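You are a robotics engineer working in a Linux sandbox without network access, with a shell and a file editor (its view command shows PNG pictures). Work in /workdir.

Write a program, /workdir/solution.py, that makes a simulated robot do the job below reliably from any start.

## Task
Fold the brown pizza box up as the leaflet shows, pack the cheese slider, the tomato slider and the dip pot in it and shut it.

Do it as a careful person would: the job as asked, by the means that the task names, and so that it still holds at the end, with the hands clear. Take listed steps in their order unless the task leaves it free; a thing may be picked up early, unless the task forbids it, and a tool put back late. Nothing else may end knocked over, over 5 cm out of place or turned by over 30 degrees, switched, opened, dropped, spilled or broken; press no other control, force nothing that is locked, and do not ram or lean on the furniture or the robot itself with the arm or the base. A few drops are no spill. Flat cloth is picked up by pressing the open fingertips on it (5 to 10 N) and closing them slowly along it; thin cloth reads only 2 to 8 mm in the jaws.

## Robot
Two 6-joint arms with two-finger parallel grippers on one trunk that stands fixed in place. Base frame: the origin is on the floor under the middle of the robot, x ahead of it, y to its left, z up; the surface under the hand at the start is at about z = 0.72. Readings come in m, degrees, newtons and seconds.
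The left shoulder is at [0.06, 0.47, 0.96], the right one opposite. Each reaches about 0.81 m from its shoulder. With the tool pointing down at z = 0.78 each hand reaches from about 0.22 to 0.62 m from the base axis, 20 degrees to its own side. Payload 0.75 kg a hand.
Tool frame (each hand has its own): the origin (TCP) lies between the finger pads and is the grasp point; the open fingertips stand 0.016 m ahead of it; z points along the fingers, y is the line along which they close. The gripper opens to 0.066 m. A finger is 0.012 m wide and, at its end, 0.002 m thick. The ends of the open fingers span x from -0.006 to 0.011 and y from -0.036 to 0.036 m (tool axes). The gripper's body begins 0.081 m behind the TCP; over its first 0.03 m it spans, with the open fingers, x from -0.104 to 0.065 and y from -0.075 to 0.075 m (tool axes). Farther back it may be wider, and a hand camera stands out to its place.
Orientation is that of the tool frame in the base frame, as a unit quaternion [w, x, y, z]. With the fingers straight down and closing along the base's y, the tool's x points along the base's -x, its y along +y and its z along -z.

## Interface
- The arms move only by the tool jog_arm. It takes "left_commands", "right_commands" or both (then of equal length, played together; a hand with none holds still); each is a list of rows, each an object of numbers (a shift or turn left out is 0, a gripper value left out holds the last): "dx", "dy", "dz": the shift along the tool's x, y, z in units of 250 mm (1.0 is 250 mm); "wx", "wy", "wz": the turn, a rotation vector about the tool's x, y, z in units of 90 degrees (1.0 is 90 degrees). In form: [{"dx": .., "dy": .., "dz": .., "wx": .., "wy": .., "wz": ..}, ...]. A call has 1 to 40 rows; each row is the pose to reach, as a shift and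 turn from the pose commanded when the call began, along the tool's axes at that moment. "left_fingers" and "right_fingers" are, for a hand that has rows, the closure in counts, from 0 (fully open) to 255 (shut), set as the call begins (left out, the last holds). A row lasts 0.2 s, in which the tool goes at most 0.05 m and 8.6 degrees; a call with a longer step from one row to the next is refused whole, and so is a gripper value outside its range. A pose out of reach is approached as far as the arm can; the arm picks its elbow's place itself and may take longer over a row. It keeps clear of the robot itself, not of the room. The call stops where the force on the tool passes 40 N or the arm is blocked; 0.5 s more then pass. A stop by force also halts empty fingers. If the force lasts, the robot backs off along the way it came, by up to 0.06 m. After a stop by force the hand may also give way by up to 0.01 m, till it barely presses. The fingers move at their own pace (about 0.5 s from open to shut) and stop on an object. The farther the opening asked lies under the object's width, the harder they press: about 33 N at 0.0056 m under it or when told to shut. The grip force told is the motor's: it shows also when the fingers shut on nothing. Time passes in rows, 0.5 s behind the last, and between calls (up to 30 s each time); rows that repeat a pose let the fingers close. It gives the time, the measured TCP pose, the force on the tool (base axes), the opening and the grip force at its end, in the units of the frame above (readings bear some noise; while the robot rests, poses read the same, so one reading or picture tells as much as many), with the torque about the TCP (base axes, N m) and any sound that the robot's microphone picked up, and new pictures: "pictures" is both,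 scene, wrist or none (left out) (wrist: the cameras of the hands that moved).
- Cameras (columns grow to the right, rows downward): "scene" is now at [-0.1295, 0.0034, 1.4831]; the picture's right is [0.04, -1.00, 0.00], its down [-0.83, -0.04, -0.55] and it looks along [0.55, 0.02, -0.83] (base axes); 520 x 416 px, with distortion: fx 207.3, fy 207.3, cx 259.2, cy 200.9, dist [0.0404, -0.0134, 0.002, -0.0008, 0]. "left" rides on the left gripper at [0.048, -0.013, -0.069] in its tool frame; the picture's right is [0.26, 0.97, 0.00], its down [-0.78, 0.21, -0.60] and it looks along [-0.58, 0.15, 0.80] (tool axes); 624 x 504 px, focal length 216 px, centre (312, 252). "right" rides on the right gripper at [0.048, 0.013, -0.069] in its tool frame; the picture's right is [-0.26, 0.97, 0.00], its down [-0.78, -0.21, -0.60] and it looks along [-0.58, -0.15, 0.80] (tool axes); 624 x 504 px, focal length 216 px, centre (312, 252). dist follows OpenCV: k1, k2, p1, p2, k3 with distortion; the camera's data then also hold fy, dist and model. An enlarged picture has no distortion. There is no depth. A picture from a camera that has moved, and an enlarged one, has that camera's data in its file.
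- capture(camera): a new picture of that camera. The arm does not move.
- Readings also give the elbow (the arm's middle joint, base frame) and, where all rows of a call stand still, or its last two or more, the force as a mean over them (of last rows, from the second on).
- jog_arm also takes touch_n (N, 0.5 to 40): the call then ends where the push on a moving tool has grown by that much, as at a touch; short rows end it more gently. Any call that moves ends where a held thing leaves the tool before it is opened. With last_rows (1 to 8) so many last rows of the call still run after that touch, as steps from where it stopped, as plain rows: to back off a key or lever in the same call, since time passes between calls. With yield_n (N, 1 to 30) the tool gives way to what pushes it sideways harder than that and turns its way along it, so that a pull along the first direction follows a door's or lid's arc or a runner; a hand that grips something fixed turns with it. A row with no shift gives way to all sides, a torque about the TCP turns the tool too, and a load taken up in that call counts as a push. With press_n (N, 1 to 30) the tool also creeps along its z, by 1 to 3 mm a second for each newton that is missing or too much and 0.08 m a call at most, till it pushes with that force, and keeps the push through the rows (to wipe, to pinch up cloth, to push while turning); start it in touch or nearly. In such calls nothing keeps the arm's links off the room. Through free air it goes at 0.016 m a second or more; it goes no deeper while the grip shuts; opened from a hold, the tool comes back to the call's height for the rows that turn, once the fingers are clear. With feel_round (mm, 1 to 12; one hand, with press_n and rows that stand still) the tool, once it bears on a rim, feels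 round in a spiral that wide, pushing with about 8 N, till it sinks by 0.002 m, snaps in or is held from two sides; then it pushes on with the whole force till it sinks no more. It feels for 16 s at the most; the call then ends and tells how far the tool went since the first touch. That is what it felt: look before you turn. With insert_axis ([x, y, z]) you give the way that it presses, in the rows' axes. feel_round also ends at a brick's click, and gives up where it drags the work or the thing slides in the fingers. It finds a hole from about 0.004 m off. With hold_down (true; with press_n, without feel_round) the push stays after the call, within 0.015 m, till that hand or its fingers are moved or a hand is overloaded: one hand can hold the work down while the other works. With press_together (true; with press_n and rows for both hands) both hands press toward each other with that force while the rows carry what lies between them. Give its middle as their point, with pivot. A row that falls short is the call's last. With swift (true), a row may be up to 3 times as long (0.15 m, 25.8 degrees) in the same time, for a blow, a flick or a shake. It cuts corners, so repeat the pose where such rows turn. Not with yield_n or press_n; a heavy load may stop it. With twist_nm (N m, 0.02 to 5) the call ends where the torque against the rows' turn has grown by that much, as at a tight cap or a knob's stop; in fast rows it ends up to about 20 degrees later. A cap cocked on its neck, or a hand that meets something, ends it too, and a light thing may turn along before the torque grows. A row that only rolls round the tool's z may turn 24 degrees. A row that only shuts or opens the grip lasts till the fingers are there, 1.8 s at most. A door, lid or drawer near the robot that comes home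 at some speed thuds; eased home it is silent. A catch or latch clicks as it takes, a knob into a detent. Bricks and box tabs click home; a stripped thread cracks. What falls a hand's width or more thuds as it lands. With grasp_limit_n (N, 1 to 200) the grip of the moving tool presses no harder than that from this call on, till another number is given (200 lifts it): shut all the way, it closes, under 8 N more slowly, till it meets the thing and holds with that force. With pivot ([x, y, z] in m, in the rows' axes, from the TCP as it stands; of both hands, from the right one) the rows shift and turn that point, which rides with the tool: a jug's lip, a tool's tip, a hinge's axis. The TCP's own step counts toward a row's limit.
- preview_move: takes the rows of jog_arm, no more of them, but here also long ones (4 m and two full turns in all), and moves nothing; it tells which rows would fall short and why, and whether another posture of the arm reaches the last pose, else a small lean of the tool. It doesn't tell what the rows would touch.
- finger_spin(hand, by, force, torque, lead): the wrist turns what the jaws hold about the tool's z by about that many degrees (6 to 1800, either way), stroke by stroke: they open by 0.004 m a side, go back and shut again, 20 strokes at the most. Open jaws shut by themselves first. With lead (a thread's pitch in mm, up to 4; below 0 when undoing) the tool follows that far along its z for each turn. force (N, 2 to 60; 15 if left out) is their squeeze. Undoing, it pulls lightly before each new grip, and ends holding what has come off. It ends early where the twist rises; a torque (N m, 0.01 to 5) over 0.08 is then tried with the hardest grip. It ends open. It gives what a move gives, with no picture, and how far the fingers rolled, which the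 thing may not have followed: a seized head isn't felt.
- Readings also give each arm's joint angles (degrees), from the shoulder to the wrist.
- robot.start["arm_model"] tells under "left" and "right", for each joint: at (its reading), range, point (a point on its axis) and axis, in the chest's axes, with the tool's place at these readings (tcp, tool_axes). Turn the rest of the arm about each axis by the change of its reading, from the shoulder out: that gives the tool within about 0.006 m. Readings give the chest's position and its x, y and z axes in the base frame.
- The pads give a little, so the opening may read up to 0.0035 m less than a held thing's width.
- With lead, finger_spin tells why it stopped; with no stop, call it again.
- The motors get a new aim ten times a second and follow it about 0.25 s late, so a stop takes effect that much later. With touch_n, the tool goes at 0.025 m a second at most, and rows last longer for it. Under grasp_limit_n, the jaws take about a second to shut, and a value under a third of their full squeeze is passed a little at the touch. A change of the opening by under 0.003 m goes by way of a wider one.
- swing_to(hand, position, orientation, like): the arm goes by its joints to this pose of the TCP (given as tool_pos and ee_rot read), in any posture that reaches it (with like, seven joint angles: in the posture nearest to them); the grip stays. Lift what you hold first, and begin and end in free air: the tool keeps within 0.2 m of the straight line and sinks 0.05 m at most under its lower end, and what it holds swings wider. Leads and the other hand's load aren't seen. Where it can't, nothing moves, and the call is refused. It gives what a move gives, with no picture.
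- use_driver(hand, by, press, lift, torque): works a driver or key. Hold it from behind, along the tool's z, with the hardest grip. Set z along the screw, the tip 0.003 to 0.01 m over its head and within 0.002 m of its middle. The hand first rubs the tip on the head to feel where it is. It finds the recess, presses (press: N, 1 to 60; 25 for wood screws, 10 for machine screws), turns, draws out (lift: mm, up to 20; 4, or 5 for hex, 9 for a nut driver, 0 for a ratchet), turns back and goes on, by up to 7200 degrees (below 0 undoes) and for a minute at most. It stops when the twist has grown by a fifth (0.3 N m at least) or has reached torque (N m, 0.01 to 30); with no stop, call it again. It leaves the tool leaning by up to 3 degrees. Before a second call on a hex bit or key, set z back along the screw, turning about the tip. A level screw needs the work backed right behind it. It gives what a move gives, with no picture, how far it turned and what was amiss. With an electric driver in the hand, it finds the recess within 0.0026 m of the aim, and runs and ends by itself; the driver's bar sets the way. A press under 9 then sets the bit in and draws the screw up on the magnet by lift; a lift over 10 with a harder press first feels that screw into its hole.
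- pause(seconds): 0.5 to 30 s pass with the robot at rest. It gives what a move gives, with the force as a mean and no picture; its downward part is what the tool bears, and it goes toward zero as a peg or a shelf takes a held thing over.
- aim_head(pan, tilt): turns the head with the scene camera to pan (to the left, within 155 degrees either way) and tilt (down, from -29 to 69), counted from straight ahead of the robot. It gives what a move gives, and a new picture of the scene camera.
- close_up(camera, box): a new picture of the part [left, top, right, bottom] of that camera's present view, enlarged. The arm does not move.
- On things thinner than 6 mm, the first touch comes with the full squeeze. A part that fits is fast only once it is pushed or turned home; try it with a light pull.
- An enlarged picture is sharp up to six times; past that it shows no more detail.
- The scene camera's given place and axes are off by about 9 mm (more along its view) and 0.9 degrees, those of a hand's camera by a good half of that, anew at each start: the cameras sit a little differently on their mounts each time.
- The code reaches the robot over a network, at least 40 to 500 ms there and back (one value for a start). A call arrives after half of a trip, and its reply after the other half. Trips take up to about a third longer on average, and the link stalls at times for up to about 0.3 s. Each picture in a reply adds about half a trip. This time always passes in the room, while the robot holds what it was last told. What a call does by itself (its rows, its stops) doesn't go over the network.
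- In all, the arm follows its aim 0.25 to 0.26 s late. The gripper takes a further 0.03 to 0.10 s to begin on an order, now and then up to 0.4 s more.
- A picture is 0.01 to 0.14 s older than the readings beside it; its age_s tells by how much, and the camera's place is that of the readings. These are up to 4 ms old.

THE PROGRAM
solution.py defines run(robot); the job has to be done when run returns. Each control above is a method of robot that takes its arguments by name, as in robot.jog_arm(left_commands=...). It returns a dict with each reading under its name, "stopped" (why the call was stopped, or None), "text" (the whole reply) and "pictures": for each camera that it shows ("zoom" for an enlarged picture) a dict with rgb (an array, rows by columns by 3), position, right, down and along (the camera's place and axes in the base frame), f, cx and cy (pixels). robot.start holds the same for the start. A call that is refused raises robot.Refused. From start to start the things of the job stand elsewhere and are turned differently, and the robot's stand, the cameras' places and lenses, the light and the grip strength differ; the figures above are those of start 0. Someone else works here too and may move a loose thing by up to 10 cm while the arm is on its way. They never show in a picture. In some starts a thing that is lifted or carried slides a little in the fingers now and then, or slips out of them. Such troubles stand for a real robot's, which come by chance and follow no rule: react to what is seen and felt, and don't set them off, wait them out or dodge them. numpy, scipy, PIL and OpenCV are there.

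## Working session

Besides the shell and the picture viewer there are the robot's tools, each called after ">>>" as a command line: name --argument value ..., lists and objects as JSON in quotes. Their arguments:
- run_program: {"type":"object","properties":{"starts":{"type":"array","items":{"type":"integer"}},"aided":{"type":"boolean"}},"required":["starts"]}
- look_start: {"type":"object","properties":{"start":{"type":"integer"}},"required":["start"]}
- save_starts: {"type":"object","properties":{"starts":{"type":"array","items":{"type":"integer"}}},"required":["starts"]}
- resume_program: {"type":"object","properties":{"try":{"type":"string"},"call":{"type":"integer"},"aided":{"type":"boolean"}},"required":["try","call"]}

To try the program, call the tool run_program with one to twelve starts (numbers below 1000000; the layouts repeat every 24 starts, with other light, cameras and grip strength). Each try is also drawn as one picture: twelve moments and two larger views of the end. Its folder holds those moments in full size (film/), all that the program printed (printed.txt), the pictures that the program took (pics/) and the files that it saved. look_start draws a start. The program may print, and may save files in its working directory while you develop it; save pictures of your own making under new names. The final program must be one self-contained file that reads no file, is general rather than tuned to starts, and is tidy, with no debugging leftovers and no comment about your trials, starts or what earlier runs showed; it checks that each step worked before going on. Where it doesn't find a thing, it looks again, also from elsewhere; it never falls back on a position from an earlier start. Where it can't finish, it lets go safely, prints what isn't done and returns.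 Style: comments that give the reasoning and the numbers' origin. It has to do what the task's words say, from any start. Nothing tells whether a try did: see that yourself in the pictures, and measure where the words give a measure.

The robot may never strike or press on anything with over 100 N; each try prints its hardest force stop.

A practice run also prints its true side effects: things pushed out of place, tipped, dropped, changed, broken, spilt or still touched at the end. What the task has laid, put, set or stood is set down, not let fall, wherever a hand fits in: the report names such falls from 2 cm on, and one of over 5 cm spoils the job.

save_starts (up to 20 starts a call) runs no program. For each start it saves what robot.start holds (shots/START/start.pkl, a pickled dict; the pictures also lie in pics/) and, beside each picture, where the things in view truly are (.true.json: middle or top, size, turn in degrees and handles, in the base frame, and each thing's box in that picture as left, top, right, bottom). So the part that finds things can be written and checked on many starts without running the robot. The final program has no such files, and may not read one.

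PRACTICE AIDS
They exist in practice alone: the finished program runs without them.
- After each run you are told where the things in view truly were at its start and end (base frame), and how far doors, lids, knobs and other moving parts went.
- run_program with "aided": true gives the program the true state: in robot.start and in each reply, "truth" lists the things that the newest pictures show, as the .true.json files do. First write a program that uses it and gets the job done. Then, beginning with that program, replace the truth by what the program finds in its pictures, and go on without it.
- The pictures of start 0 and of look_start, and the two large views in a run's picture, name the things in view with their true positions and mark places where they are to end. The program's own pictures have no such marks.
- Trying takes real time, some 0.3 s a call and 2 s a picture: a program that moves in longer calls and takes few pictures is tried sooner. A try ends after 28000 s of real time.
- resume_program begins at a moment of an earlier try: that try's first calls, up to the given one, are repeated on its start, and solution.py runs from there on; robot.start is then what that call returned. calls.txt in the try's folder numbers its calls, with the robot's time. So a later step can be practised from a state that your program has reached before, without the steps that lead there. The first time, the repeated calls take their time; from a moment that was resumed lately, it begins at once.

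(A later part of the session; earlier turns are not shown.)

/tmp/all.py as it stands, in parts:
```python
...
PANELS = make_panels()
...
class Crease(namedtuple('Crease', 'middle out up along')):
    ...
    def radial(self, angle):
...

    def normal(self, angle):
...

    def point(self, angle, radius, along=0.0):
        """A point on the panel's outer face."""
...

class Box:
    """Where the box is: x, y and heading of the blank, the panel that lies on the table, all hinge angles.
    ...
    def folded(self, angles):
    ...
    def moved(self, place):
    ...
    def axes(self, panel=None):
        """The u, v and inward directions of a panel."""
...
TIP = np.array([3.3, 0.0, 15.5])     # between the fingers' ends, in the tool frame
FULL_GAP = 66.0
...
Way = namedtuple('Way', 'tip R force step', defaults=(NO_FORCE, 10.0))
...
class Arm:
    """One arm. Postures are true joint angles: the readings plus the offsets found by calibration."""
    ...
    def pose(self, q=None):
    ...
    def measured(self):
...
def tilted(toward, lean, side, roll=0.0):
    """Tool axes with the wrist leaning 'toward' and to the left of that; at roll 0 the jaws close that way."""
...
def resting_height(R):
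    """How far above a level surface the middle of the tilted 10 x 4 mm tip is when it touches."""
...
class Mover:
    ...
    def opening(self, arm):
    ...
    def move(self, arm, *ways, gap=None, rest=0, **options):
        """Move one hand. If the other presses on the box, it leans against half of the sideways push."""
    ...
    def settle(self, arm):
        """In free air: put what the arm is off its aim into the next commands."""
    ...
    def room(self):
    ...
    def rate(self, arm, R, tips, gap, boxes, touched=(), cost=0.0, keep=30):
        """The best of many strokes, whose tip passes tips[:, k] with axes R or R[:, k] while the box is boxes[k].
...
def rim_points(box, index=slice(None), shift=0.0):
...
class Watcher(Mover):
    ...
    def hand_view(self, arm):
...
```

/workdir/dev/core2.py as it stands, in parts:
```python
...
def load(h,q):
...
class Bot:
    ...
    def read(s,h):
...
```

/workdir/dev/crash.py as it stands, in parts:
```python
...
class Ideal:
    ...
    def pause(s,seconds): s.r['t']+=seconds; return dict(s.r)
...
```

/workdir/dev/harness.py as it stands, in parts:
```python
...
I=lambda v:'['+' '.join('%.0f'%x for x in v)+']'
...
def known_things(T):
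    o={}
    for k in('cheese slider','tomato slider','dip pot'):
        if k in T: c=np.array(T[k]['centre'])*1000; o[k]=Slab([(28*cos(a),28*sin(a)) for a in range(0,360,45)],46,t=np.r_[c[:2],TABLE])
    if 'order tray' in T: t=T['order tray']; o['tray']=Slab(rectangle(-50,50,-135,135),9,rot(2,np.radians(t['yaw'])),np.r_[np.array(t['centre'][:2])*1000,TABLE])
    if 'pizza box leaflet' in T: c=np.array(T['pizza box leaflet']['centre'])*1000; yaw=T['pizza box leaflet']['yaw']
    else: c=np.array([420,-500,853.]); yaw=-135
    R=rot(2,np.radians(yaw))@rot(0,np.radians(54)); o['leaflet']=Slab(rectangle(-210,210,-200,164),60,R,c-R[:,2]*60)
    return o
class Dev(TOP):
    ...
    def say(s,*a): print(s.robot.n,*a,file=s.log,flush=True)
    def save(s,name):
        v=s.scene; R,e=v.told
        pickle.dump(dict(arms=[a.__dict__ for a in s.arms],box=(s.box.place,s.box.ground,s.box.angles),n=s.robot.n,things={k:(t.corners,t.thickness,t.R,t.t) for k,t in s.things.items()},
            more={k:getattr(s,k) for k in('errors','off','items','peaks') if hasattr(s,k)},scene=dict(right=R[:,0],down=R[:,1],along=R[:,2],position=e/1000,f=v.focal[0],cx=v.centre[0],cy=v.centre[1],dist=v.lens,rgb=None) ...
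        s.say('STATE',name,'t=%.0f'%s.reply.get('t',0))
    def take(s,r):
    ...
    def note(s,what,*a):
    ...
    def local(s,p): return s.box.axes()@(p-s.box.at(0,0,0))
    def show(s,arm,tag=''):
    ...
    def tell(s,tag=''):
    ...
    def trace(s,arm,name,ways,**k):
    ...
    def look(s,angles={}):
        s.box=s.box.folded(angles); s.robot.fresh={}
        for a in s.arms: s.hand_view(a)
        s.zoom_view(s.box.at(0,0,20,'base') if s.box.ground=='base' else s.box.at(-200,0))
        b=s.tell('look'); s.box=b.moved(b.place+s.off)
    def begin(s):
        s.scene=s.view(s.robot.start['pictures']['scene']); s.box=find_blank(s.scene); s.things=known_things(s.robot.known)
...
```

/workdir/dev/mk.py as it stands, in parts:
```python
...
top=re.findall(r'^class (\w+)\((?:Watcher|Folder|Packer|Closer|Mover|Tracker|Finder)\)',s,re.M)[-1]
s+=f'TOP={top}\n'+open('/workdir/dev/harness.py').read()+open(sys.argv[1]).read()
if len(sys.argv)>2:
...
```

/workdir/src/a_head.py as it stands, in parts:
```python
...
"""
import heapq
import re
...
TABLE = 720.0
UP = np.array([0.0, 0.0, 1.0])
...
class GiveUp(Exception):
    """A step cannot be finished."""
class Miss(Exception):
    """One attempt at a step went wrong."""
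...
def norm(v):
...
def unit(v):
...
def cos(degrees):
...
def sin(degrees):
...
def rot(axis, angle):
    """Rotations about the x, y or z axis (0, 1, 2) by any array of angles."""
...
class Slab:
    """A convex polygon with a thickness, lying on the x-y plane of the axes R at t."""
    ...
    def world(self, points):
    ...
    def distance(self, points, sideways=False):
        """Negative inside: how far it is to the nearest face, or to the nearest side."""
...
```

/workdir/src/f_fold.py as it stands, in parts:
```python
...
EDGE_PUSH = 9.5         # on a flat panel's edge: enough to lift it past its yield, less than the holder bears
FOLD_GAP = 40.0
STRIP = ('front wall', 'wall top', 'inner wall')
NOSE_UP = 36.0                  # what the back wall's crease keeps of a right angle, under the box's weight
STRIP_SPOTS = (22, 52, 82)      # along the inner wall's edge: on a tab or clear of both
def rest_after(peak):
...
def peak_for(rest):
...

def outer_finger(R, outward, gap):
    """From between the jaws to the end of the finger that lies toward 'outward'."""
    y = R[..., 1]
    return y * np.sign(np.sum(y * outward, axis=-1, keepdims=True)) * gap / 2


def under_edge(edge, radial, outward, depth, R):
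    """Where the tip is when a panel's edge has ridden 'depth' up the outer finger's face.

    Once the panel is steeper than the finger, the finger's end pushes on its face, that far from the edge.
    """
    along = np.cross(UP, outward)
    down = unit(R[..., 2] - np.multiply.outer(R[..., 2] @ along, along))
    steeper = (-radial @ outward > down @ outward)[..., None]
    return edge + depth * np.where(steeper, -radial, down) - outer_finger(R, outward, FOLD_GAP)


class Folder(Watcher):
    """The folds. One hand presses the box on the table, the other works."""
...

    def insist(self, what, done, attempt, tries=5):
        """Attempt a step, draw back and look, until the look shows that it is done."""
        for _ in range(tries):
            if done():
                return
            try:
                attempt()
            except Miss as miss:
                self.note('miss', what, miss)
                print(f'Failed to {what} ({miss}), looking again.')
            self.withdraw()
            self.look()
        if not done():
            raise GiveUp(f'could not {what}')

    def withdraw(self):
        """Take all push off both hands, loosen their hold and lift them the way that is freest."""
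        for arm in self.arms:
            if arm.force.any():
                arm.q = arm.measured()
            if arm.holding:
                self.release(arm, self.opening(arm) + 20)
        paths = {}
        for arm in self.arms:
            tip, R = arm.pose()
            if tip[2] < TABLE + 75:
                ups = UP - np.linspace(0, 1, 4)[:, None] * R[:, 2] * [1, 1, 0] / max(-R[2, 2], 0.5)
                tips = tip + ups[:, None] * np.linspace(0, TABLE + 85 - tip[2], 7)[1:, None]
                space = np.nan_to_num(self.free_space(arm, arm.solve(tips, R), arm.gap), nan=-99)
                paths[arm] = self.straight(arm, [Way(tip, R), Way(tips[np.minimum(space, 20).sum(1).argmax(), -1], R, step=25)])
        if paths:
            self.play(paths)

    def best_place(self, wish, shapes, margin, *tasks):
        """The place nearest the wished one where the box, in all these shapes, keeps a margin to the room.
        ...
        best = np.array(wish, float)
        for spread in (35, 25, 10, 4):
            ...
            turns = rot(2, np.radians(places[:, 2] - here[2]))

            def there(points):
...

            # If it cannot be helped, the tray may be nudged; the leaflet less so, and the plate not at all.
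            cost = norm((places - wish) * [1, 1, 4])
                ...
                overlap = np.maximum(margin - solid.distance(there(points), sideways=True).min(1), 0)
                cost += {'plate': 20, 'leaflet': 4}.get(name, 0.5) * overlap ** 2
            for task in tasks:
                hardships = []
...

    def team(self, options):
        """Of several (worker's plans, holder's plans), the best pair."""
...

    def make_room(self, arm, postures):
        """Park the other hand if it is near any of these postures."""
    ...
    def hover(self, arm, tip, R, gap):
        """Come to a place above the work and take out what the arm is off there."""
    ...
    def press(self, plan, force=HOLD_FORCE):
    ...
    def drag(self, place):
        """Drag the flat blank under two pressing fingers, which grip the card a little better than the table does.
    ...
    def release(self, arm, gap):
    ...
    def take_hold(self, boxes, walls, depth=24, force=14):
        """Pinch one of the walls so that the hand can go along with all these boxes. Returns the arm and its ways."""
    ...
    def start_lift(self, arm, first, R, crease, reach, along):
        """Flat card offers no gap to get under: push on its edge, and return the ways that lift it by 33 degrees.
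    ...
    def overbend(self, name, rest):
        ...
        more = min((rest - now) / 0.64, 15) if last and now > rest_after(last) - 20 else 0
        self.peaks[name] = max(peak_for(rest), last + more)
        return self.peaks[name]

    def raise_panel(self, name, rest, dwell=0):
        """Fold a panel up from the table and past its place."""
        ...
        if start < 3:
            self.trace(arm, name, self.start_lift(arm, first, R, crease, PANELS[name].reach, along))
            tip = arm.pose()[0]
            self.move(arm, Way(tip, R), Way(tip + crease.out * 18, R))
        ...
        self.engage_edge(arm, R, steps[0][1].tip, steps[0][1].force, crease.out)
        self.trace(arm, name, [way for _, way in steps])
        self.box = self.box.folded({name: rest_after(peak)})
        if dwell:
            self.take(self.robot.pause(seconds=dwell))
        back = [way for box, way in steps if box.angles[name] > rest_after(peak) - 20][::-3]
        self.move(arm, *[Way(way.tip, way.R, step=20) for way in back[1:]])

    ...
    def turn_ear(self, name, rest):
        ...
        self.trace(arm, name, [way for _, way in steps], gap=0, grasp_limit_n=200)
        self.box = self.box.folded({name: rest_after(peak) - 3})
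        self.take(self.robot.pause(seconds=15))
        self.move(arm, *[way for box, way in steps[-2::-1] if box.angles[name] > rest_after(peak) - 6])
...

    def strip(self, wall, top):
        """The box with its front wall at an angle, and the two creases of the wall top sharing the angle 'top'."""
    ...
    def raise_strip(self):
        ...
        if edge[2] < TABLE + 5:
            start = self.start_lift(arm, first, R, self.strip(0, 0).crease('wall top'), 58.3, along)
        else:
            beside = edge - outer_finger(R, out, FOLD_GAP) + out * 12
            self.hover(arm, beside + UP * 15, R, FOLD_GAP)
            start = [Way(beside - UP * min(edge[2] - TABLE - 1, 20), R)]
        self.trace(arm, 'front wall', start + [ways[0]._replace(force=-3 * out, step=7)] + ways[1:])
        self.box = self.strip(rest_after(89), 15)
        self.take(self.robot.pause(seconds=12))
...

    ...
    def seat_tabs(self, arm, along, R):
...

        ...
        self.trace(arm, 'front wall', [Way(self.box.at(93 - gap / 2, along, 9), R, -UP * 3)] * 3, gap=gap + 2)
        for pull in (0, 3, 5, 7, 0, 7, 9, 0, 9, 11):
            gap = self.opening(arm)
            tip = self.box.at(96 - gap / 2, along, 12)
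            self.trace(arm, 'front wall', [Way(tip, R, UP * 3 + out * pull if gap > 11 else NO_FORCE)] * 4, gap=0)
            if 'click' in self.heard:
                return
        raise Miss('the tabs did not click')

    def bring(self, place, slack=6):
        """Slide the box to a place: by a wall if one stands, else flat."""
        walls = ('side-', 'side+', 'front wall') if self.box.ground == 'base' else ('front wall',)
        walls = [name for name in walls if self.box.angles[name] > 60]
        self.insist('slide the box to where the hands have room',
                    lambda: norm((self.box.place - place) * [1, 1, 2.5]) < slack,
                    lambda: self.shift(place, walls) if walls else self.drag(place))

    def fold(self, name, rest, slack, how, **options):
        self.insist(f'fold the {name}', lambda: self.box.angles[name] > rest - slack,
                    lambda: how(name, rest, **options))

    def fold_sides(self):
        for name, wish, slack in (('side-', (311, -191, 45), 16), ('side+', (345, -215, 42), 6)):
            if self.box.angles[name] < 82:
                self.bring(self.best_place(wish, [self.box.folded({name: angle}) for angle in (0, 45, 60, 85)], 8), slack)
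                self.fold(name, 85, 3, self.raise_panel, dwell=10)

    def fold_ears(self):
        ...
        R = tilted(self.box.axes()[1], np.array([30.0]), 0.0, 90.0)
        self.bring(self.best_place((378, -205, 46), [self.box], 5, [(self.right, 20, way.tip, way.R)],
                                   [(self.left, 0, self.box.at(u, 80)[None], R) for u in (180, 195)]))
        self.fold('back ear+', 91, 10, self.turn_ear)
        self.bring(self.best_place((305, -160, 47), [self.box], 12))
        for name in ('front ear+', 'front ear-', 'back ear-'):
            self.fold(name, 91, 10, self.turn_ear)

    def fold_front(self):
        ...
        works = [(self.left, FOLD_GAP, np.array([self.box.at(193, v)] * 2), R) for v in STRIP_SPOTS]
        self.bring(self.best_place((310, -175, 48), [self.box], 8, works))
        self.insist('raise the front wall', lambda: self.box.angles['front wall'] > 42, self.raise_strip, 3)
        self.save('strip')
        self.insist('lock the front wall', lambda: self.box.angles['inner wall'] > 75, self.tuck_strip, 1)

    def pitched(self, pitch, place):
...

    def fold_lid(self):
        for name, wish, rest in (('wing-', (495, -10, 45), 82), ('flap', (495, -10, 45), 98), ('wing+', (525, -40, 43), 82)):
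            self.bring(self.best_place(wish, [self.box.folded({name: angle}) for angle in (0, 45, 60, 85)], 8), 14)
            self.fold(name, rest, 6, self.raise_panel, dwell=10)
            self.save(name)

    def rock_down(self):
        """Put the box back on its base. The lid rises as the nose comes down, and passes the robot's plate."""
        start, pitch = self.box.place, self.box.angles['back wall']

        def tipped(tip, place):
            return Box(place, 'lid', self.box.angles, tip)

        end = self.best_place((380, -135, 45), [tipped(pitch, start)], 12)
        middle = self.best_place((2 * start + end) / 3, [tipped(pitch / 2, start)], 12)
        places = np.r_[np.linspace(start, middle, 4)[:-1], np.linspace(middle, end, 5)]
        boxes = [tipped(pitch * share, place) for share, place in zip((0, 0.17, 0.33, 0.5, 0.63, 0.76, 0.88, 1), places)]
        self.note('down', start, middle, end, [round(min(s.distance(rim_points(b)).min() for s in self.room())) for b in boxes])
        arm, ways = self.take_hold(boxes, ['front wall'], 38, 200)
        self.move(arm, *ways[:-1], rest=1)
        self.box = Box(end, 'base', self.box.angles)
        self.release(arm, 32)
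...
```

View /workdir/runs/048_start20/film.png

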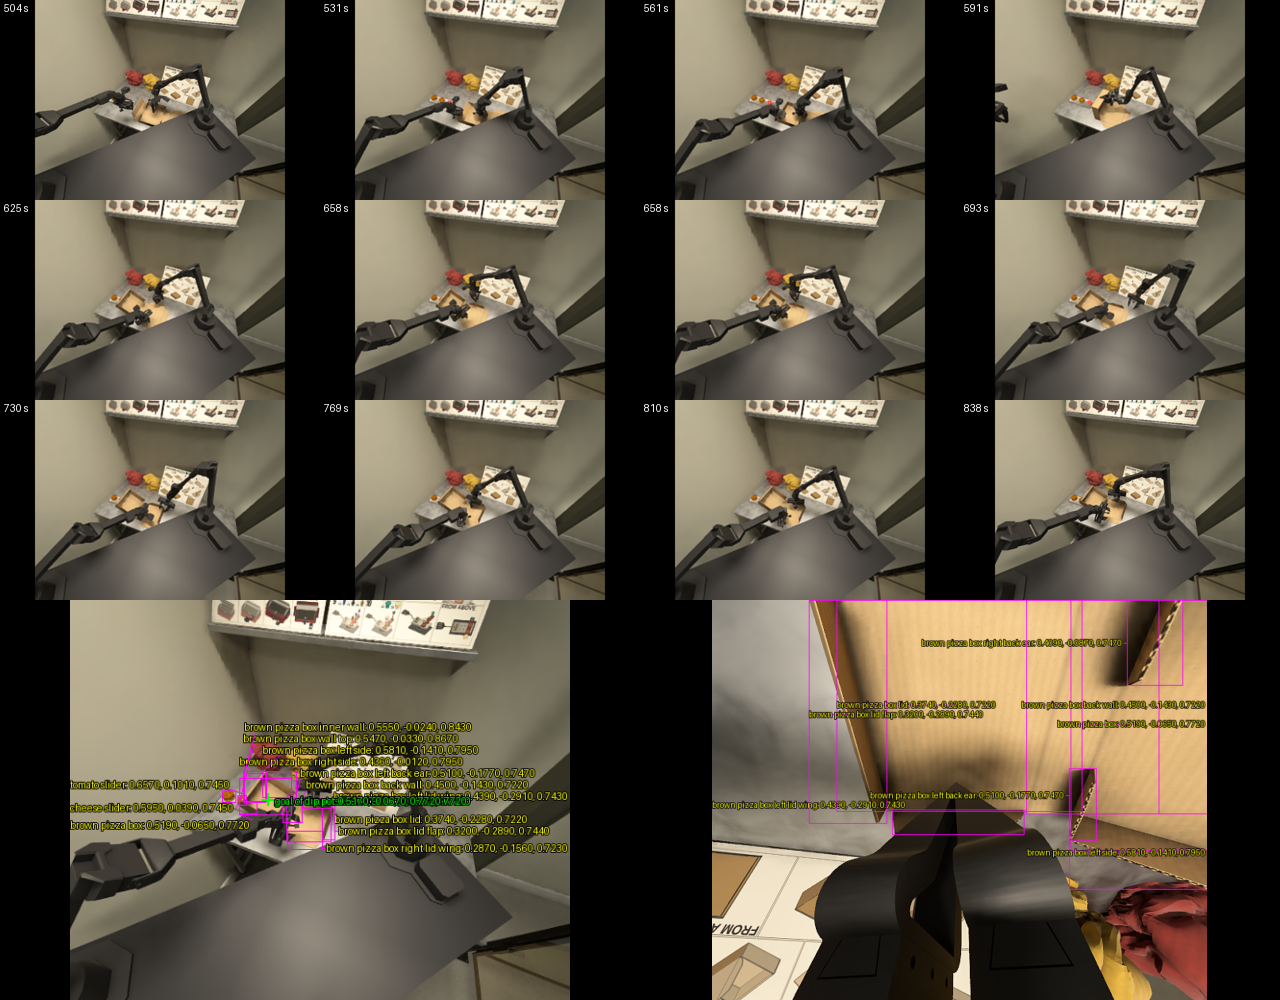

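```bash
cd /workdir; cat dev/load.py; cat > /tmp/r.py <<'E'
exec(open('/workdir/dev/load.py').read())
import sys
np.set_printoptions(precision=2,suppress=True,linewidth=200)
rec=pickle.load(open(f'/workdir/runs/{sys.argv[1]}/rec.pkl','rb'))
for n,name,q,m,sl,ff,F,sent,off in rec:
    if int(sys.argv[2])<=n<=int(sys.argv[3]) and name==sys.argv[4]:
        a=Arm(name); p,_=a.pose(m); e=p-a.pose(q)[0]
        print(n,'z%.0f'%(p[2]-720),'err',e.round(0),'dq',np.degrees(m-q).round(1),'sl',sl.round(1),'ff',ff.round(0),'F',F.round(0),'q',np.degrees(q[1:3]).round())
E
python3 /tmp/r.py 048_start20 342 367 left; echo;  python3 /tmp/r.py 048_start20 282 292 right
```

```text
import glob,pickle,json,sys,time
_src=''.join(open(f).read() for f in sorted(glob.glob('/workdir/src/[a-y]_*.py')))
open('/tmp/all.py','w').write(_src); exec(compile(_src,'/tmp/all.py','exec'))
np.set_printoptions(precision=1,suppress=True,linewidth=170)
from PIL import Image
class Still:
    def __init__(s,n): s.start=pickle.load(open(f'/workdir/shots/{n}/start.pkl','rb'))
def truths(n):
    T={}
    for f in glob.glob(f'/workdir/shots/{n}/pics/*.true.json'):
        for t in json.load(open(f))['things']: T.setdefault(t['name'],t)
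    return T
342 z336 err [ 1.  2. -4.] dq [ 1.1  0.3  0.4 -0.7 -0.2  1.2] sl [ 1. -1.  1. -1.  1. -1.] ff [0. 0. 0.] F [ 3. -3.  2.] q [-17. 105.]
346 z18 err [ 4. -3.  2.] dq [-0.1  0.8 -1.9  1.   1.   0.3] sl [-1.  1. -1.  1. -1. -1.] ff [0. 0. 0.] F [-1.  3.  2.] q [62. 48.]
347 z15 err [-1.  1. -1.] dq [-0.  -0.2  0.5 -0.1 -0.1 -0.5] sl [ 0.1 -1.   1.  -1.  -1.  -1. ] ff [0. 0. 0.] F [ 3. -9. -2.] q [62. 48.]
348 z4 err [1. 2. 1.] dq [ 0.3  0.1 -0.4 -0.5  1.   0.1] sl [ 1.  1. -1. -1.  1.  1.] ff [ 6. -7. -5.] F [-14.  18.   9.] q [65. 43.]
349 z17 err [ -2.   6. -12.] dq [-0.   0.6  1.1  0.2 -0.6 -0.7] sl [ 1.  -0.9 -1.   1.   1.  -1. ] ff [ 6. -7. -3.] F [-7.  4. -6.] q [54. 63.]
350 z27 err [ 0.  2. -2.] dq [ 0.1 -0.1  0.5  0.  -0.1 -0.3] sl [-1. -1.  1. -1. -1.  1.] ff [0. 0. 0.] F [ 3. -7. -3.] q [51. 70.]
351 z19 err [ 0.  2. -0.] dq [ 0.1 -0.1  0.3  0.1  0.1 -0.4] sl [-1.  1. -1.  1.  1. -1.] ff [0. 0. 0.] F [-2.  7.  2.] q [53. 68.]
352 z20 err [ 0. -2.  1.] dq [-0.   0.1 -0.1 -0.1 -0.4 -0.1] sl [-1.   1.  -1.  -0.1 -0.8  1. ] ff [0. 0. 0.] F [0. 1. 1.] q [53. 68.]
353 z9 err [-2.  2.  1.] dq [-0.  -0.3  0.3 -0.2  0.5 -0.2] sl [ 1.   1.  -1.   1.   1.  -0.8] ff [ 4. -4. -6.] F [-11.  15.  12.] q [56. 64.]
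354 z25 err [12. 11. -9.] dq [ 1.4  0.3  0.8 -0.2 -0.1  0.4] sl [ 1.   1.  -1.  -0.4  1.   1. ] ff [ 3. -3. -6.] F [-3.  6.  2.] q [58. 61.]
356 z35 err [ 1.  2. -2.] dq [ 0.1 -0.2  0.8  0.1 -0.6 -0.1] sl [ 1.  1. -1. -1.  1. -1.] ff [0. 0. 0.] F [-4.  8.  2.] q [59. 52.]
357 z83 err [ 0.  2. -2.] dq [ 0.1 -0.1  0.6 -0.  -0.4 -0.1] sl [ 1. -1.  1. -1.  1.  1.] ff [0. 0. 0.] F [ 3. -6. -3.] q [50. 60.]
364 z17 err [-1.  0.  2.] dq [-0.2 -0.7  1.2  0.3 -0.7 -0.1] sl [-1.  1. -1.  1.  1. -1.] ff [0. 0. 0.] F [-3. 10.  2.] q [65. 42.]
365 z14 err [ 2.  1. -2.] dq [ 0.4  0.1  0.  -0.5 -0.3 -0. ] sl [ 0.9  1.  -1.  -1.   1.   0.8] ff [0. 0. 0.] F [-4.  9.  2.] q [65. 42.]
366 z4 err [1. 2. 0.] dq [ 0.4  0.5 -1.2 -0.8  1.3  0.5] sl [ 1.  1. -1. -1.  1.  1.] ff [ 7. -7. -5.] F [-14.  19.  11.] q [69. 35.]
367 z16 err [ -3.   5. -12.] dq [-0.   0.8  0.6 -0.2 -0.2  0. ] sl [ 1.  -0.6 -1.   1.   1.  -1. ] ff [ 6. -7. -3.] F [-10.  10.  -3.] q [57. 58.]

284 z17 err [1. 2. 3.] dq [ 0.1 -0.2 -0.4  0.3  0.4 -0.4] sl [-1. -1.  1. -1. -1. -1.] ff [0. 0. 0.] F [ 4.  2. -3.] q [ 34. 106.]
285 z15 err [0. 0. 0.] dq [ 0.1 -0.1  0.1 -0.1 -0.2  0.3] sl [-1.  1.  1. -1. -1.  1.] ff [0. 0. 0.] F [ 1. -0.  1.] q [ 34. 106.]
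286 z4 err [ 2. -0.  1.] dq [-0.1 -0.1 -0.  -0.3 -0.3  0.8] sl [ 1.  -0.2  1.   1.  -1.   1. ] ff [-7.  7. -5.] F [ 11. -11.   6.] q [ 35. 106.]
287 z27 err [ 1. -2. -2.] dq [-0.3  0.3 -0.1 -0.  -0.1  0.6] sl [ 1. -1.  1.  1.  1.  1.] ff [-7.  6. -3.] F [ 14. -10.   1.] q [42. 88.]
288 z28 err [-2.  0. -0.] dq [ 0.1 -0.1  0.3 -0.1 -0.1  0.4] sl [-1.  1. -1. -1.  1. -1.] ff [0. 0. 0.] F [-4. -2.  1.] q [43. 86.]
289 z19 err [0. 2. 0.] dq [ 0.1 -0.  -0.1  0.3 -0.1  0. ] sl [ 1.  1.  1.  1. -1. -1.] ff [0. 0. 0.] F [2. 1. 2.] q [43. 88.]
290 z17 err [-2. -1. -2.] dq [ 0.1 -0.   0.5 -0.2 -0.5  0. ] sl [ 0.2  1.   1.  -1.   0.5 -1. ] ff [0. 0. 0.] F [2. 1. 1.] q [43. 88.]
291 z8 err [-0. -3.  1.] dq [-0.2 -0.4  0.5 -0.3 -0.2  1. ] sl [ 1.  -0.5  1.   1.  -1.   1. ] ff [-4.  4. -6.] F [ 8. -8.  9.] q [45. 89.]
292 z26 err [-3.  4. -3.] dq [ 0.8  0.4  0.1  0.1 -0.4  0.3] sl [ 1.  1.  1.  1. -1.  1.] ff [-3.  3. -6.] F [ 5. -3.  4.] q [40. 94.]
```

```bash
cd /workdir; python3 - <<'E'
import re
p='src/f_fold.py'; s=open(p).read()
def rep(a,b,n=1):
    global s
    assert s.count(a)>=1,a
    s=s.replace(a,b,n)
rep('''def under_edge(edge, radial, outward, depth, R):''','''def under_edge(edge, radial, outward, depth, R, gap=FOLD_GAP):''')
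rep("outer_finger(R, outward, FOLD_GAP)\n\n\nclass","outer_finger(R, outward, gap)\n\n\nclass")
a=s.index('    def insist('); b=s.index('    def withdraw(')
s=s[:a]+'''    def insist(self, what, done, attempt, tries=5, place=None, slack=6):
        """Bring the box to its place, attempt a step, draw back and look, until the look shows that it is done."""
        for _ in range(tries):
            if done():
                return
            if place is not None:
                self.bring(place, slack)
            self.attempt(what, attempt)
        if not done():
            raise GiveUp(f'could not {what}')

    def attempt(self, what, action):
        for step in (action, self.withdraw, self.look):
            try:
                step()
            except Miss as miss:
                self.note('miss', what, miss)
                print(f'Trouble on the way to {what}: {miss}')

'''+s[b:]
a=s.index('    def bring('); b=s.index('    def fold_sides(')
s=s[:a]+'''    def bring(self, place, slack=6):
        """Slide the box to a place where the hands have room: by a wall if one stands, else flat."""
        walls = ('side-', 'side+', 'front wall') if self.box.ground == 'base' else ('front wall',)
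        walls = [name for name in walls if self.box.angles[name] > 60]
        for _ in range(4):
            if norm((self.box.place - place) * [1, 1, 2.5]) > slack:
                self.attempt('slide the box', lambda: self.shift(place, walls) if walls else self.drag(place))

    def fold(self, name, rest, short, how, place, slack):
        self.insist(f'fold the {name}', lambda: self.box.angles[name] > rest - short, lambda: how(name, rest),
                    9, place, slack)

    def clear_place(self, name, wish):
        """A place near the wished one where the named panel can swing up."""
        return self.best_place(wish, [self.box.folded({name: angle}) for angle in (0, 45, 60, 85)], 8)

'''+s[b:]
rep('''            if self.box.angles[name] < 82:
                self.bring(self.best_place(wish, [self.box.folded({name: angle}) for angle in (0, 45, 60, 85)], 8), slack)
                self.fold(name, 85, 3, self.raise_panel, dwell=10)
''','''            self.fold(name, 85, 3, self.raise_panel, self.clear_place(name, wish), slack)
''')
rep('''        self.bring(self.best_place((378, -205, 46), [self.box], 5, [(self.right, 20, way.tip, way.R)],
                                   [(self.left, 0, self.box.at(u, 80)[None], R) for u in (180, 195)]))
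        self.fold('back ear+', 91, 10, self.turn_ear)
        self.bring(self.best_place((305, -160, 47), [self.box], 12))
        for name in ('front ear+', 'front ear-', 'back ear-'):
            self.fold(name, 91, 10, self.turn_ear)
''','''        place = self.best_place((378, -205, 46), [self.box], 5, [(self.right, 20, way.tip, way.R)],
                                [(self.left, 0, self.box.at(u, 80)[None], R) for u in (180, 195)])
        self.fold('back ear+', 91, 7, self.turn_ear, place, 7)
        place = self.best_place((305, -160, 47), [self.box], 12)
        for name, short in (('front ear+', 10), ('front ear-', 10), ('back ear-', 7)):
            self.fold(name, 91, short, self.turn_ear, place, 12)
''')
rep('''        self.bring(self.best_place((310, -175, 48), [self.box], 8, works))
        self.insist('raise the front wall', lambda: self.box.angles['front wall'] > 42, self.raise_strip, 3)
        self.save('strip')
        self.insist('lock the front wall', lambda: self.box.angles['inner wall'] > 75, self.tuck_strip, 1)
''','''        place = self.best_place((310, -175, 48), [self.box], 8, works)
        self.insist('raise the front wall', lambda: self.box.angles['front wall'] > 42, self.raise_strip, 9, place, 9)
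        self.save('strip')
        self.insist('fold the inner wall down', lambda: self.box.angles['inner wall'] > 75, self.tuck_strip, 1, place, 14)
        self.insist('click the tabs home', lambda: 'click' in self.heard, self.press_tabs, 3)
''')
rep('''    def raise_panel(self, name, rest, dwell=0):''','''    def check_edge(self, arm):
        """An edge that bears on the finger pushes the jaws open, which the gripper's motor feels."""
        if self.reply[arm.name + '_grip_force'] < 1.2:
            raise Miss('the edge slipped off the finger')

    def lift_edge(self, arm, ways):
        """Follow the ways of start_lift, and on by what the arm trails them: a centimetre, when it is stretched."""
        self.trace(arm, 'lift', ways)
        last = ways[-1]
        for _ in range(2):
            self.check_edge(arm)
            low = ways[-1].tip[2] - arm.pose(arm.measured())[0][2]
            if low > 2:
                last = last._replace(tip=last.tip + UP * low)
                self.trace(arm, 'lift', [last])

    def raise_panel(self, name, rest):''')
rep('''            self.trace(arm, name, self.start_lift(arm, first, R, crease, PANELS[name].reach, along))
''','''            self.lift_edge(arm, self.start_lift(arm, first, R, crease, PANELS[name].reach, along))
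''')
rep('''        self.trace(arm, name, [way for _, way in steps])
        self.box = self.box.folded({name: rest_after(peak)})
        if dwell:
            self.take(self.robot.pause(seconds=dwell))
''','''        self.trace(arm, name, [way for _, way in steps[:5]])
        self.check_edge(arm)
        self.trace(arm, name, [way for _, way in steps[5:]])
        self.box, self.peaks[name] = self.box.folded({name: rest_after(peak)}), peak
        self.take(self.robot.pause(seconds=10))
''')
rep('''        self.peaks[name] = max(peak_for(rest), last + more)
        return self.peaks[name]
''','''        return max(peak_for(rest), last + more)
''')
rep('''        self.box = self.box.folded({name: rest_after(peak) - 3})
''','''        self.box, self.peaks[name] = self.box.folded({name: rest_after(peak) - 3}), peak
''')
rep('''            start = self.start_lift(arm, first, R, self.strip(0, 0).crease('wall top'), 58.3, along)
        else:
            beside = edge - outer_finger(R, out, FOLD_GAP) + out * 12
            self.hover(arm, beside + UP * 15, R, FOLD_GAP)
            start = [Way(beside - UP * min(edge[2] - TABLE - 1, 20), R)]
        self.trace(arm, 'front wall', start + [ways[0]._replace(force=-3 * out, step=7)] + ways[1:])
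''','''            self.lift_edge(arm, self.start_lift(arm, first, R, self.strip(0, 0).crease('wall top'), 58.3, along))
        else:
            beside = edge - outer_finger(R, out, FOLD_GAP) + out * 12
            self.hover(arm, beside + UP * 15, R, FOLD_GAP)
            self.move(arm, Way(beside - UP * min(edge[2] - TABLE - 1, 20), R))
        self.trace(arm, 'front wall', [ways[0]._replace(force=-3 * out, step=7)] + ways[1:])
''')
# pressing on the ridge
rep('''    def team(self, options):''','''    def ridge_plans(self, arm, u, alongs, boxes):
        """Ways to press on the wall top with the shut fingers, their broad way across it so that they stay on it."""
        n, (out, along, _) = 400, self.box.axes()
        lean, ahead = self.rng.uniform(-45, 45, n), self.rng.uniform(-12, 12, n)
        R = tilted(along, lean, -ahead, self.rng.choice([0, 180], n) + self.rng.uniform(-25, 25, n))
        spots = np.c_[np.full(n, u), self.rng.choice(alongs, n), WALL_HEIGHT + resting_height(R)]
        return self.rate(arm, R, self.box.slabs['base'].world(spots)[:, None], 0, boxes,
                         (*STRIP, 'side+', 'front ear+', 'front ear-'), abs(lean) / 8 + abs(ahead) / 4, 100)

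    def team(self, options):''')
rep("FOLD_GAP = 40.0\n","FOLD_GAP = 40.0\nWALL_HEIGHT = 58.0\n")
a=s.index('        for pull in (0, 3'); b=s.index('    def bring(')
s=s[:a]+'''        for pull in (0, 3, 5, 7, 0, 7, 9, 0, 9, 11):
            gap = self.opening(arm)
            if gap < 11:
                return
            self.trace(arm, 'front wall', [Way(self.box.at(96 - gap / 2, along, 12), R, UP * 3 + out * pull)] * 4, gap=0)
        raise Miss('the inner wall did not come home')

    def press_tabs(self):
        """The tabs stand in their slots; a push on the inner side of the wall top drives them through."""
        plans = [plan for arm in self.arms for plan in self.ridge_plans(arm, 85, (-40, 0, 40), [self.box])]
        if not plans:
            raise Miss('no hand reaches the wall top')
        self.press(max(plans, key=lambda plan: plan.score), 20)

'''+s[b:]
a=s.index('    def fold_lid(')
s=s[:a]+'''    def fold_lid(self):
        """The wings have to stand upright to go in. The flap is left short, so that it rubs and holds the lid."""
        for name, wish, rest, short in (('wing-', (495, -10, 45), 80, -6), ('flap', (495, -10, 45), 62, 6),
                                        ('wing+', (520, -20, 38), 80, -6)):
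            self.fold(name, rest, short, self.raise_panel, self.clear_place(name, wish), 14)
            self.save(name)

    def rock_down(self):
        """Put the box back on its base. The lid rises as the nose comes down, and passes the robot's plate."""
        start, pitch, boxes = self.box.place, self.box.angles['back wall'], [self.box]
        for share, way in ((0.15, 0.1), (0.3, 0.25), (0.45, 0.45), (0.6, 0.65), (0.75, 0.85), (0.88, 1), (1, 1)):
            shape = Box(start, 'lid', self.box.angles, pitch * share)
            place = self.best_place(start + (PACKING_PLACE - start) * way, [shape], 12)
            boxes.append(Box(place, 'lid', self.box.angles, pitch * share))
        self.note('down', [(b.place, round(min(s.distance(rim_points(b)).min() for s in self.room()))) for b in boxes])
        arm, ways = self.take_hold(boxes, ['front wall'], 38, 200)
        self.move(arm, *ways[:-1], rest=1)
        self.box = Box(place, 'base', self.box.angles)
        self.release(arm, 32)
        self.move(arm, ways[-1])
'''
rep("FOLD_GAP = 40.0\n","FOLD_GAP = 40.0\nPACKING_PLACE = np.array([390.0, -165.0, 55.0])\n")
rep("cost += {'plate': 20, 'leaflet': 4}.get(name, 0.5) * overlap ** 2","cost += {'tray': 0.5, 'leaflet': 4}.get(name, 20) * overlap ** 2")
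rep("the leaflet less so, and the plate not at all.","the leaflet less so, and the rest not at all.")
open(p,'w').write(s)
E
cat > src/g_pack.py <<'E'
# ---------------------------------------------------------------- packing and shutting

Item = namedtuple('Item', 'radius height')
ITEMS = {'cheese slider': Item(27.5, 42.0), 'tomato slider': Item(27.5, 42.0), 'dip pot': Item(26.0, 28.0)}
GENTLE_GRIP = 4.0       # buns dent from 7 N on
CARRY_HEIGHT = 69.0     # of an item's underside: just over the walls
# Places in the box (u, v) that keep an item a centimetre from where the flap and the wings come down.
SLOTS = np.array([(40 * cos(a) - 2, 44 * sin(a)) for a in range(0, 360, 30)]
                 + [(u - 2, v) for u in (-34, 34) for v in (-46, 46)])


def item_slab(name, foot):
    radius, height = ITEMS[name]
    return Slab([(radius * cos(a), radius * sin(a)) for a in range(0, 360, 30)], height, t=np.array(foot, float))


class Packer(Folder):
    def packed(self, name):
        u, v, _ = self.box.axes() @ (self.things[name].t - self.box.at(0, 0))
        return abs(u + 2) < 60 and abs(v) < 68

    def carry_plans(self, name):
        """For each slot, the best way to carry an item there. The hand keeps its lean, so the item stays level."""
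        n, foot, best = 2000, self.things[name].t, {}
        slots = self.rng.integers(len(SLOTS), size=n)
        feet = np.stack(np.broadcast_arrays(foot, foot, *[self.box.at(0, 0) + SLOTS[slots] @ self.box.axes()[:2]] * 2), 1)
        feet[:, 1:3, 2] = TABLE + CARRY_HEIGHT
        item = self.things.pop(name)
        for arm in self.arms:
            lean, veer = self.rng.uniform(0, 50, n), self.rng.normal(0, [30, 45], (n, 2))
            R = np.stack([rot(2, np.radians(veer[:, k])) @ tilted(unit((arm.shoulder - at) * [1, 1, 0]), lean, 0 * lean,
                                                                  np.arange(n) % 2 * 180 + 90)
                          for k, at in ((0, foot), (0, foot), (1, self.box.at(0, 0)), (1, self.box.at(0, 0)))], 1)
            tips = feet + UP * 23 + R @ TIP
            for plan in self.rate(arm, R, tips, FULL_GAP, [self.box] * 4, ['base'], lean / 4, n)[::-1]:
                if slots[plan.index] not in best or plan.score > best[slots[plan.index]].score:
                    best[slots[plan.index]] = plan
        self.things[name] = item
        return best

    def plan_packing(self, name):
        """The way for this item that also leaves good slots for those still to come."""
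        names = [name] + [other for other in ITEMS if other != name and not self.packed(other)]
        plans = [self.carry_plans(other) for other in names]
        taken = [(self.things[other].t - self.box.at(0, 0)) @ self.box.axes()[:2].T
                 for other in ITEMS if other not in names]
        best = -np.inf, None
        for slots in itertools.product(*plans):
            scores = [options[slot].score for options, slot in zip(plans, slots)]
            apart = min(norm(a - b) for a, b in itertools.combinations([*SLOTS[list(slots)], *taken], 2))
            if apart > 60 and min(scores) + np.mean(scores) + min(apart, 72) > best[0]:
                best = min(scores) + np.mean(scores) + min(apart, 72), plans[0][slots[0]]
        if best[1] is None:
            raise Miss(f'no hand can take the {name} to a free place in the box')
        return best[1]

    def pack_item(self, name):
        plan = self.plan_packing(name)
        arm, (grasp, lifted, over, placed) = plan.arm, [Way(*pose) for pose in zip(plan.tips, plan.R)]
        self.note('carry', name, arm.name, round(plan.score), 'lean', np.degrees(np.arccos(-grasp.R[2, 2])), 'slot', self.local(placed.tip - placed.R @ TIP))
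        self.make_room(arm, plan.q)
        self.hover(arm, *lifted[:2], FULL_GAP)
        planned = self.things[name].t
        self.spot(arm, name)
        shift = self.things[name].t - planned
        if norm(shift) > 15:
            raise Miss(f'the {name} is not where it was')
        grasp, lifted = (way._replace(tip=way.tip + shift) for way in (grasp, lifted))
        self.approach(arm, grasp, ITEMS[name].height - 2)
        self.show(arm, 'grasp')
        arm.holding = True
        self.move(arm, gap=0, rest=8, grasp_limit_n=GENTLE_GRIP)
        self.show(arm, 'shut')
        self.check_held(arm, name)
        self.move(arm, lifted._replace(step=15), over._replace(step=20))
        self.check_held(arm, name)
        self.approach(arm, placed._replace(tip=placed.tip - UP), 12)
        self.show(arm, 'placed')
        self.check_held(arm, name)
        self.things[name] = item_slab(name, placed.tip - placed.R @ TIP - UP * 23)
        self.release(arm, FULL_GAP)
        self.move(arm, over._replace(step=15))

    def approach(self, arm, way, height):
        """Come straight down to a way, taking out what the arm is off at some height above it."""
        above = way._replace(tip=way.tip + UP * height)
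        self.move(arm, above._replace(tip=above.tip + UP * 6, step=15), rest=1)
        self.settle(arm)
        self.move(arm, above, way._replace(step=6), rest=1)

    def check_held(self, arm, name):
        if self.opening(arm) < ITEMS[name].radius:
            raise Miss(f'the {name} is not in the fingers')

    def pack(self):
        for name in ITEMS:
            self.insist(f'pack the {name}', lambda: self.packed(name), lambda: self.pack_item(name), 2)
            self.save(name.split()[0])

    def lid_stroke(self, back, side, flip, along):
        """Box, way and opening for each step that swings the lid over and leads its flap in behind the front wall.

        The rear finger pushes the lid up and slides toward its end, which pulls the back wall upright before the
        wings reach the ears. Then it slides back, and the front finger comes down on the flap and bends it in.
        """
        out, steps = self.box.axes()[0], []
        wall, lid, flap = (self.box.angles[name] for name in ('back wall', 'lid', 'flap'))
        # Back wall, lid and flap, how far the rear finger is from the lid's end, the lean, the opening and the push.
        keys = [(wall + (90 - wall) * f, lid + (38 - lid) * f, flap, np.interp(f, [0, 0.6, 1], [18, 36, 15]),
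                 -back * (1 - f), 66, 0) for f in np.linspace(0, 1, 13)]
        keys += [(90, 45, flap, 14, 0, 66, 0), (90, 53, flap, 16, 0, 66, 0), (90, 59, flap, 32, 0, 66, 0),
                 (90, 64, flap, 48, 2, 66, 1), (90, 66, 85, 53, 7, 62, 3), (90, 67, 100, 55, 11, 57, 5),
                 (90, 68, 110, 55, 13, 52, 6), (90, 73, 108, 55, 12, 53, 6), (90, 78, 105, 55, 10, 54, 6)]
        for wall, lid, flap, depth, lean, gap, push in keys:
            box, R = self.box.folded({'back wall': wall, 'lid': lid, 'flap': flap}), tilted(out, lean + 0 * side, side, flip)
            crease = box.crease('lid')
            tip = under_edge(crease.point(lid, PANELS['lid'].reach, along), crease.radial(lid), -out, depth, R, gap)
            steps.append((box, Way(tip, R, crease.normal(lid) * min(lid / 30, 1.4) - out * push), gap))
        return steps

    def shut_lid(self):
        n, out, options = 150, self.box.axes()[0], []
        back, side, flip = self.rng.uniform(-15, 25, n), self.rng.uniform(-25, 25, n), self.rng.choice([0, 180], n)
        for along in (-45, -20):
            steps = self.lid_stroke(back, side, flip, along)
            boxes, ways, _ = zip(*[steps[k] for k in np.linspace(0, len(steps) - 1, 8).astype(int)])
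            tips, R = (np.stack(part, 1) for part in list(zip(*ways))[:2])
            plans = self.rate(self.right, R, tips, FULL_GAP, boxes, ('lid', 'flap', *STRIP), abs(side) / 4 + abs(back) / 8)
            options.append(([plan._replace(index=(plan.index, along)) for plan in plans],
                            self.ridge_plans(self.left, 90, (80, 86), [self.box, steps[-1][0]])))
        work, hold = self.team(options)
        arm, (i, along) = work.arm, work.index
        steps = self.lid_stroke(back[i], side[i], flip[i], along)
        self.press(hold, 16)
        first = steps[0][1]
        self.hover(arm, first.tip - out * 8 - first.R[:, 2] * 30, first.R, FULL_GAP)
        self.move(arm, first._replace(tip=first.tip - out * 8))
        names = ('back wall', 'lid', 'flap', 'wing+', 'wing-')
        self.trace(arm, names, [way for _, way, gap in steps[:15]])
        for _, way, gap in steps[15:]:
            self.trace(arm, names, [way], gap=gap)
        self.box = self.box.folded({'back wall': 90, 'lid': 78, 'flap': 90})
        self.trace(arm, names, [way._replace(force=-UP)], gap=FULL_GAP)
        holder = hold.arm
        self.move(holder, Way(hold.tips[0], hold.R), Way(hold.tips[0] + UP * 20 + out * 25, hold.R))
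        R = tilted(out, 0.0, side[i], flip[i])
        self.trace(arm, names, [Way(self.box.at(60, along, height), R, -UP * push, 5)
                                for height, push in ((74, 3), (66, 5), (59, 8), (58, 10))])
        self.take(self.robot.pause(seconds=20))
        self.box = self.box.folded({'lid': 90})
        self.trace(arm, names, [Way(self.box.at(60, along, height), R) for height in (62, 75, 110)])

    def shut(self):
        self.insist('shut the lid', lambda: self.box.angles['lid'] > 84, self.shut_lid, 1)
E
sed -i 's/^import heapq/import heapq\nimport itertools/' src/a_head.py
python3 - <<'E'
p='/workdir/dev/harness.py'; s=open(p).read()
s=s.replace("o[k]=Slab([(28*cos(a),28*sin(a)) for a in range(0,360,45)],46,t=np.r_[c[:2],TABLE])","o[k]=item_slab(k,np.r_[c[:2],c[2]-T[k]['size'][2]*500])")
s=s.replace("""b=s.tell('look'); s.box=b.moved(b.place+s.off)
""","""b=s.tell('look'); s.box=b.moved(b.place+s.off); s.items()
    def items(s):
        for k,t in known_things(s.robot.fresh).items():
            if k in ITEMS:
                t.t[:2]+=s.off[:2]
                if k not in s.things or norm(t.t-s.things[k].t)>2: s.say('   item',k,t.t,'local',I(s.local(t.t)),{a:b for a,b in s.robot.fresh[k].items() if a not in('name','centre','size','box','yaw')})
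                s.things[k]=t
    def spot(s,arm,name):
        s.robot.fresh={}; s.hand_view(arm); s.items()
""").replace("for k in('errors','off','items','peaks')","for k in('errors','off','peaks')")
open(p,'w').write(s)
E
python3 - <<'E'
import json,glob
for f in glob.glob('/workdir/shots/20/pics/*.true.json'):
    for t in json.load(open(f))['things']:
        if 'box ' not in t['name'] or 'leaf' in t['name']: print(f[-20:],t)
E
```

```text
/000_scene.true.json {'name': 'brown pizza box', 'centre': [0.327, -0.247, 0.721], 'size': [0.193, 0.183, 0.003], 'yaw': 114.0, 'tilt': 0, 'foot_top_z': [0.72, 0.723], 'box': [229, 212, 289, 259]}
/000_scene.true.json {'name': 'cheese slider', 'centre': [0.594, 0.038, 0.745], 'size': [0.055, 0.055, 0.042], 'yaw': -45.0, 'tilt': 0, 'foot_top_z': [0.724, 0.766], 'box': [174, 203, 187, 215]}
/000_scene.true.json {'name': 'tomato slider', 'centre': [0.656, 0.101, 0.745], 'size': [0.055, 0.055, 0.042], 'yaw': -5.0, 'tilt': 0, 'foot_top_z': [0.724, 0.766], 'box': [158, 198, 172, 210]}
/000_scene.true.json {'name': 'dip pot', 'centre': [0.532, -0.024, 0.738], 'size': [0.052, 0.052, 0.028], 'yaw': -45.0, 'tilt': 0, 'foot_top_z': [0.724, 0.752], 'box': [191, 208, 202, 220]}
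/000_scene.true.json {'name': 'order tray', 'centre': [0.594, 0.038, 0.724], 'size': [0.1, 0.27, 0.009], 'yaw': -45.0, 'tilt': 0, 'foot_top_z': [0.72, 0.729], 'box': [152, 198, 212, 228]}
/000_scene.true.json {'name': 'pizza box leaflet', 'centre': [0.449, -0.538, 0.853], 'size': [0.42, 0.193, 0.265], 'yaw': -141.0, 'tilt': 0, 'foot_top_z': [0.72, 0.985], 'box': [256, 147, 363, 227]}
/000_right.true.json {'name': 'brown pizza box', 'centre': [0.327, -0.247, 0.721], 'size': [0.193, 0.183, 0.003], 'yaw': 114.0, 'tilt': 0, 'foot_top_z': [0.72, 0.723], 'box': [179, 0, 370, 216]}
/000_right.true.json {'name': 'cheese slider', 'centre': [0.594, 0.038, 0.745], 'size': [0.055, 0.055, 0.042], 'yaw': -45.0, 'tilt': 0, 'foot_top_z': [0.724, 0.766]}
/000_right.true.json {'name': 'tomato slider', 'centre': [0.656, 0.101, 0.745], 'size': [0.055, 0.055, 0.042], 'yaw': -5.0, 'tilt': 0, 'foot_top_z': [0.724, 0.766]}
/000_right.true.json {'name': 'dip pot', 'centre': [0.532, -0.024, 0.738], 'size': [0.052, 0.052, 0.028], 'yaw': -45.0, 'tilt': 0, 'foot_top_z': [0.724, 0.752], 'box': [427, 214, 463, 231]}
/000_right.true.json {'name': 'order tray', 'centre': [0.594, 0.038, 0.724], 'size': [0.1, 0.27, 0.009], 'yaw': -45.0, 'tilt': 0, 'foot_top_z': [0.72, 0.729], 'box': [410, 189, 522, 245]}
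/000_right.true.json {'name': 'pizza box leaflet', 'centre': [0.449, -0.538, 0.853], 'size': [0.42, 0.193, 0.265], 'yaw': -141.0, 'tilt': 0, 'foot_top_z': [0.72, 0.985], 'box': [0, 120, 273, 440]}
s/000_left.true.json {'name': 'brown pizza box', 'centre': [0.327, -0.247, 0.721], 'size': [0.193, 0.183, 0.003], 'yaw': 114.0, 'tilt': 0, 'foot_top_z': [0.72, 0.723], 'box': [0, 0, 151, 148]}
s/000_left.true.json {'name': 'cheese slider', 'centre': [0.594, 0.038, 0.745], 'size': [0.055, 0.055, 0.042], 'yaw': -45.0, 'tilt': 0, 'foot_top_z': [0.724, 0.766], 'box': [236, 252, 266, 281]}
s/000_left.true.json {'name': 'tomato slider', 'centre': [0.656, 0.101, 0.745], 'size': [0.055, 0.055, 0.042], 'yaw': -5.0, 'tilt': 0, 'foot_top_z': [0.724, 0.766], 'box': [265, 279, 291, 305]}
s/000_left.true.json {'name': 'dip pot', 'centre': [0.532, -0.024, 0.738], 'size': [0.052, 0.052, 0.028], 'yaw': -45.0, 'tilt': 0, 'foot_top_z': [0.724, 0.752]}
s/000_left.true.json {'name': 'order tray', 'centre': [0.594, 0.038, 0.724], 'size': [0.1, 0.27, 0.009], 'yaw': -45.0, 'tilt': 0, 'foot_top_z': [0.72, 0.729], 'box': [223, 219, 306, 305]}
s/000_left.true.json {'name': 'pizza box leaflet', 'centre': [0.449, -0.538, 0.853], 'size': [0.42, 0.193, 0.265], 'yaw': -141.0, 'tilt': 0, 'foot_top_z': [0.72, 0.985], 'box': [0, 179, 37, 217]}
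```

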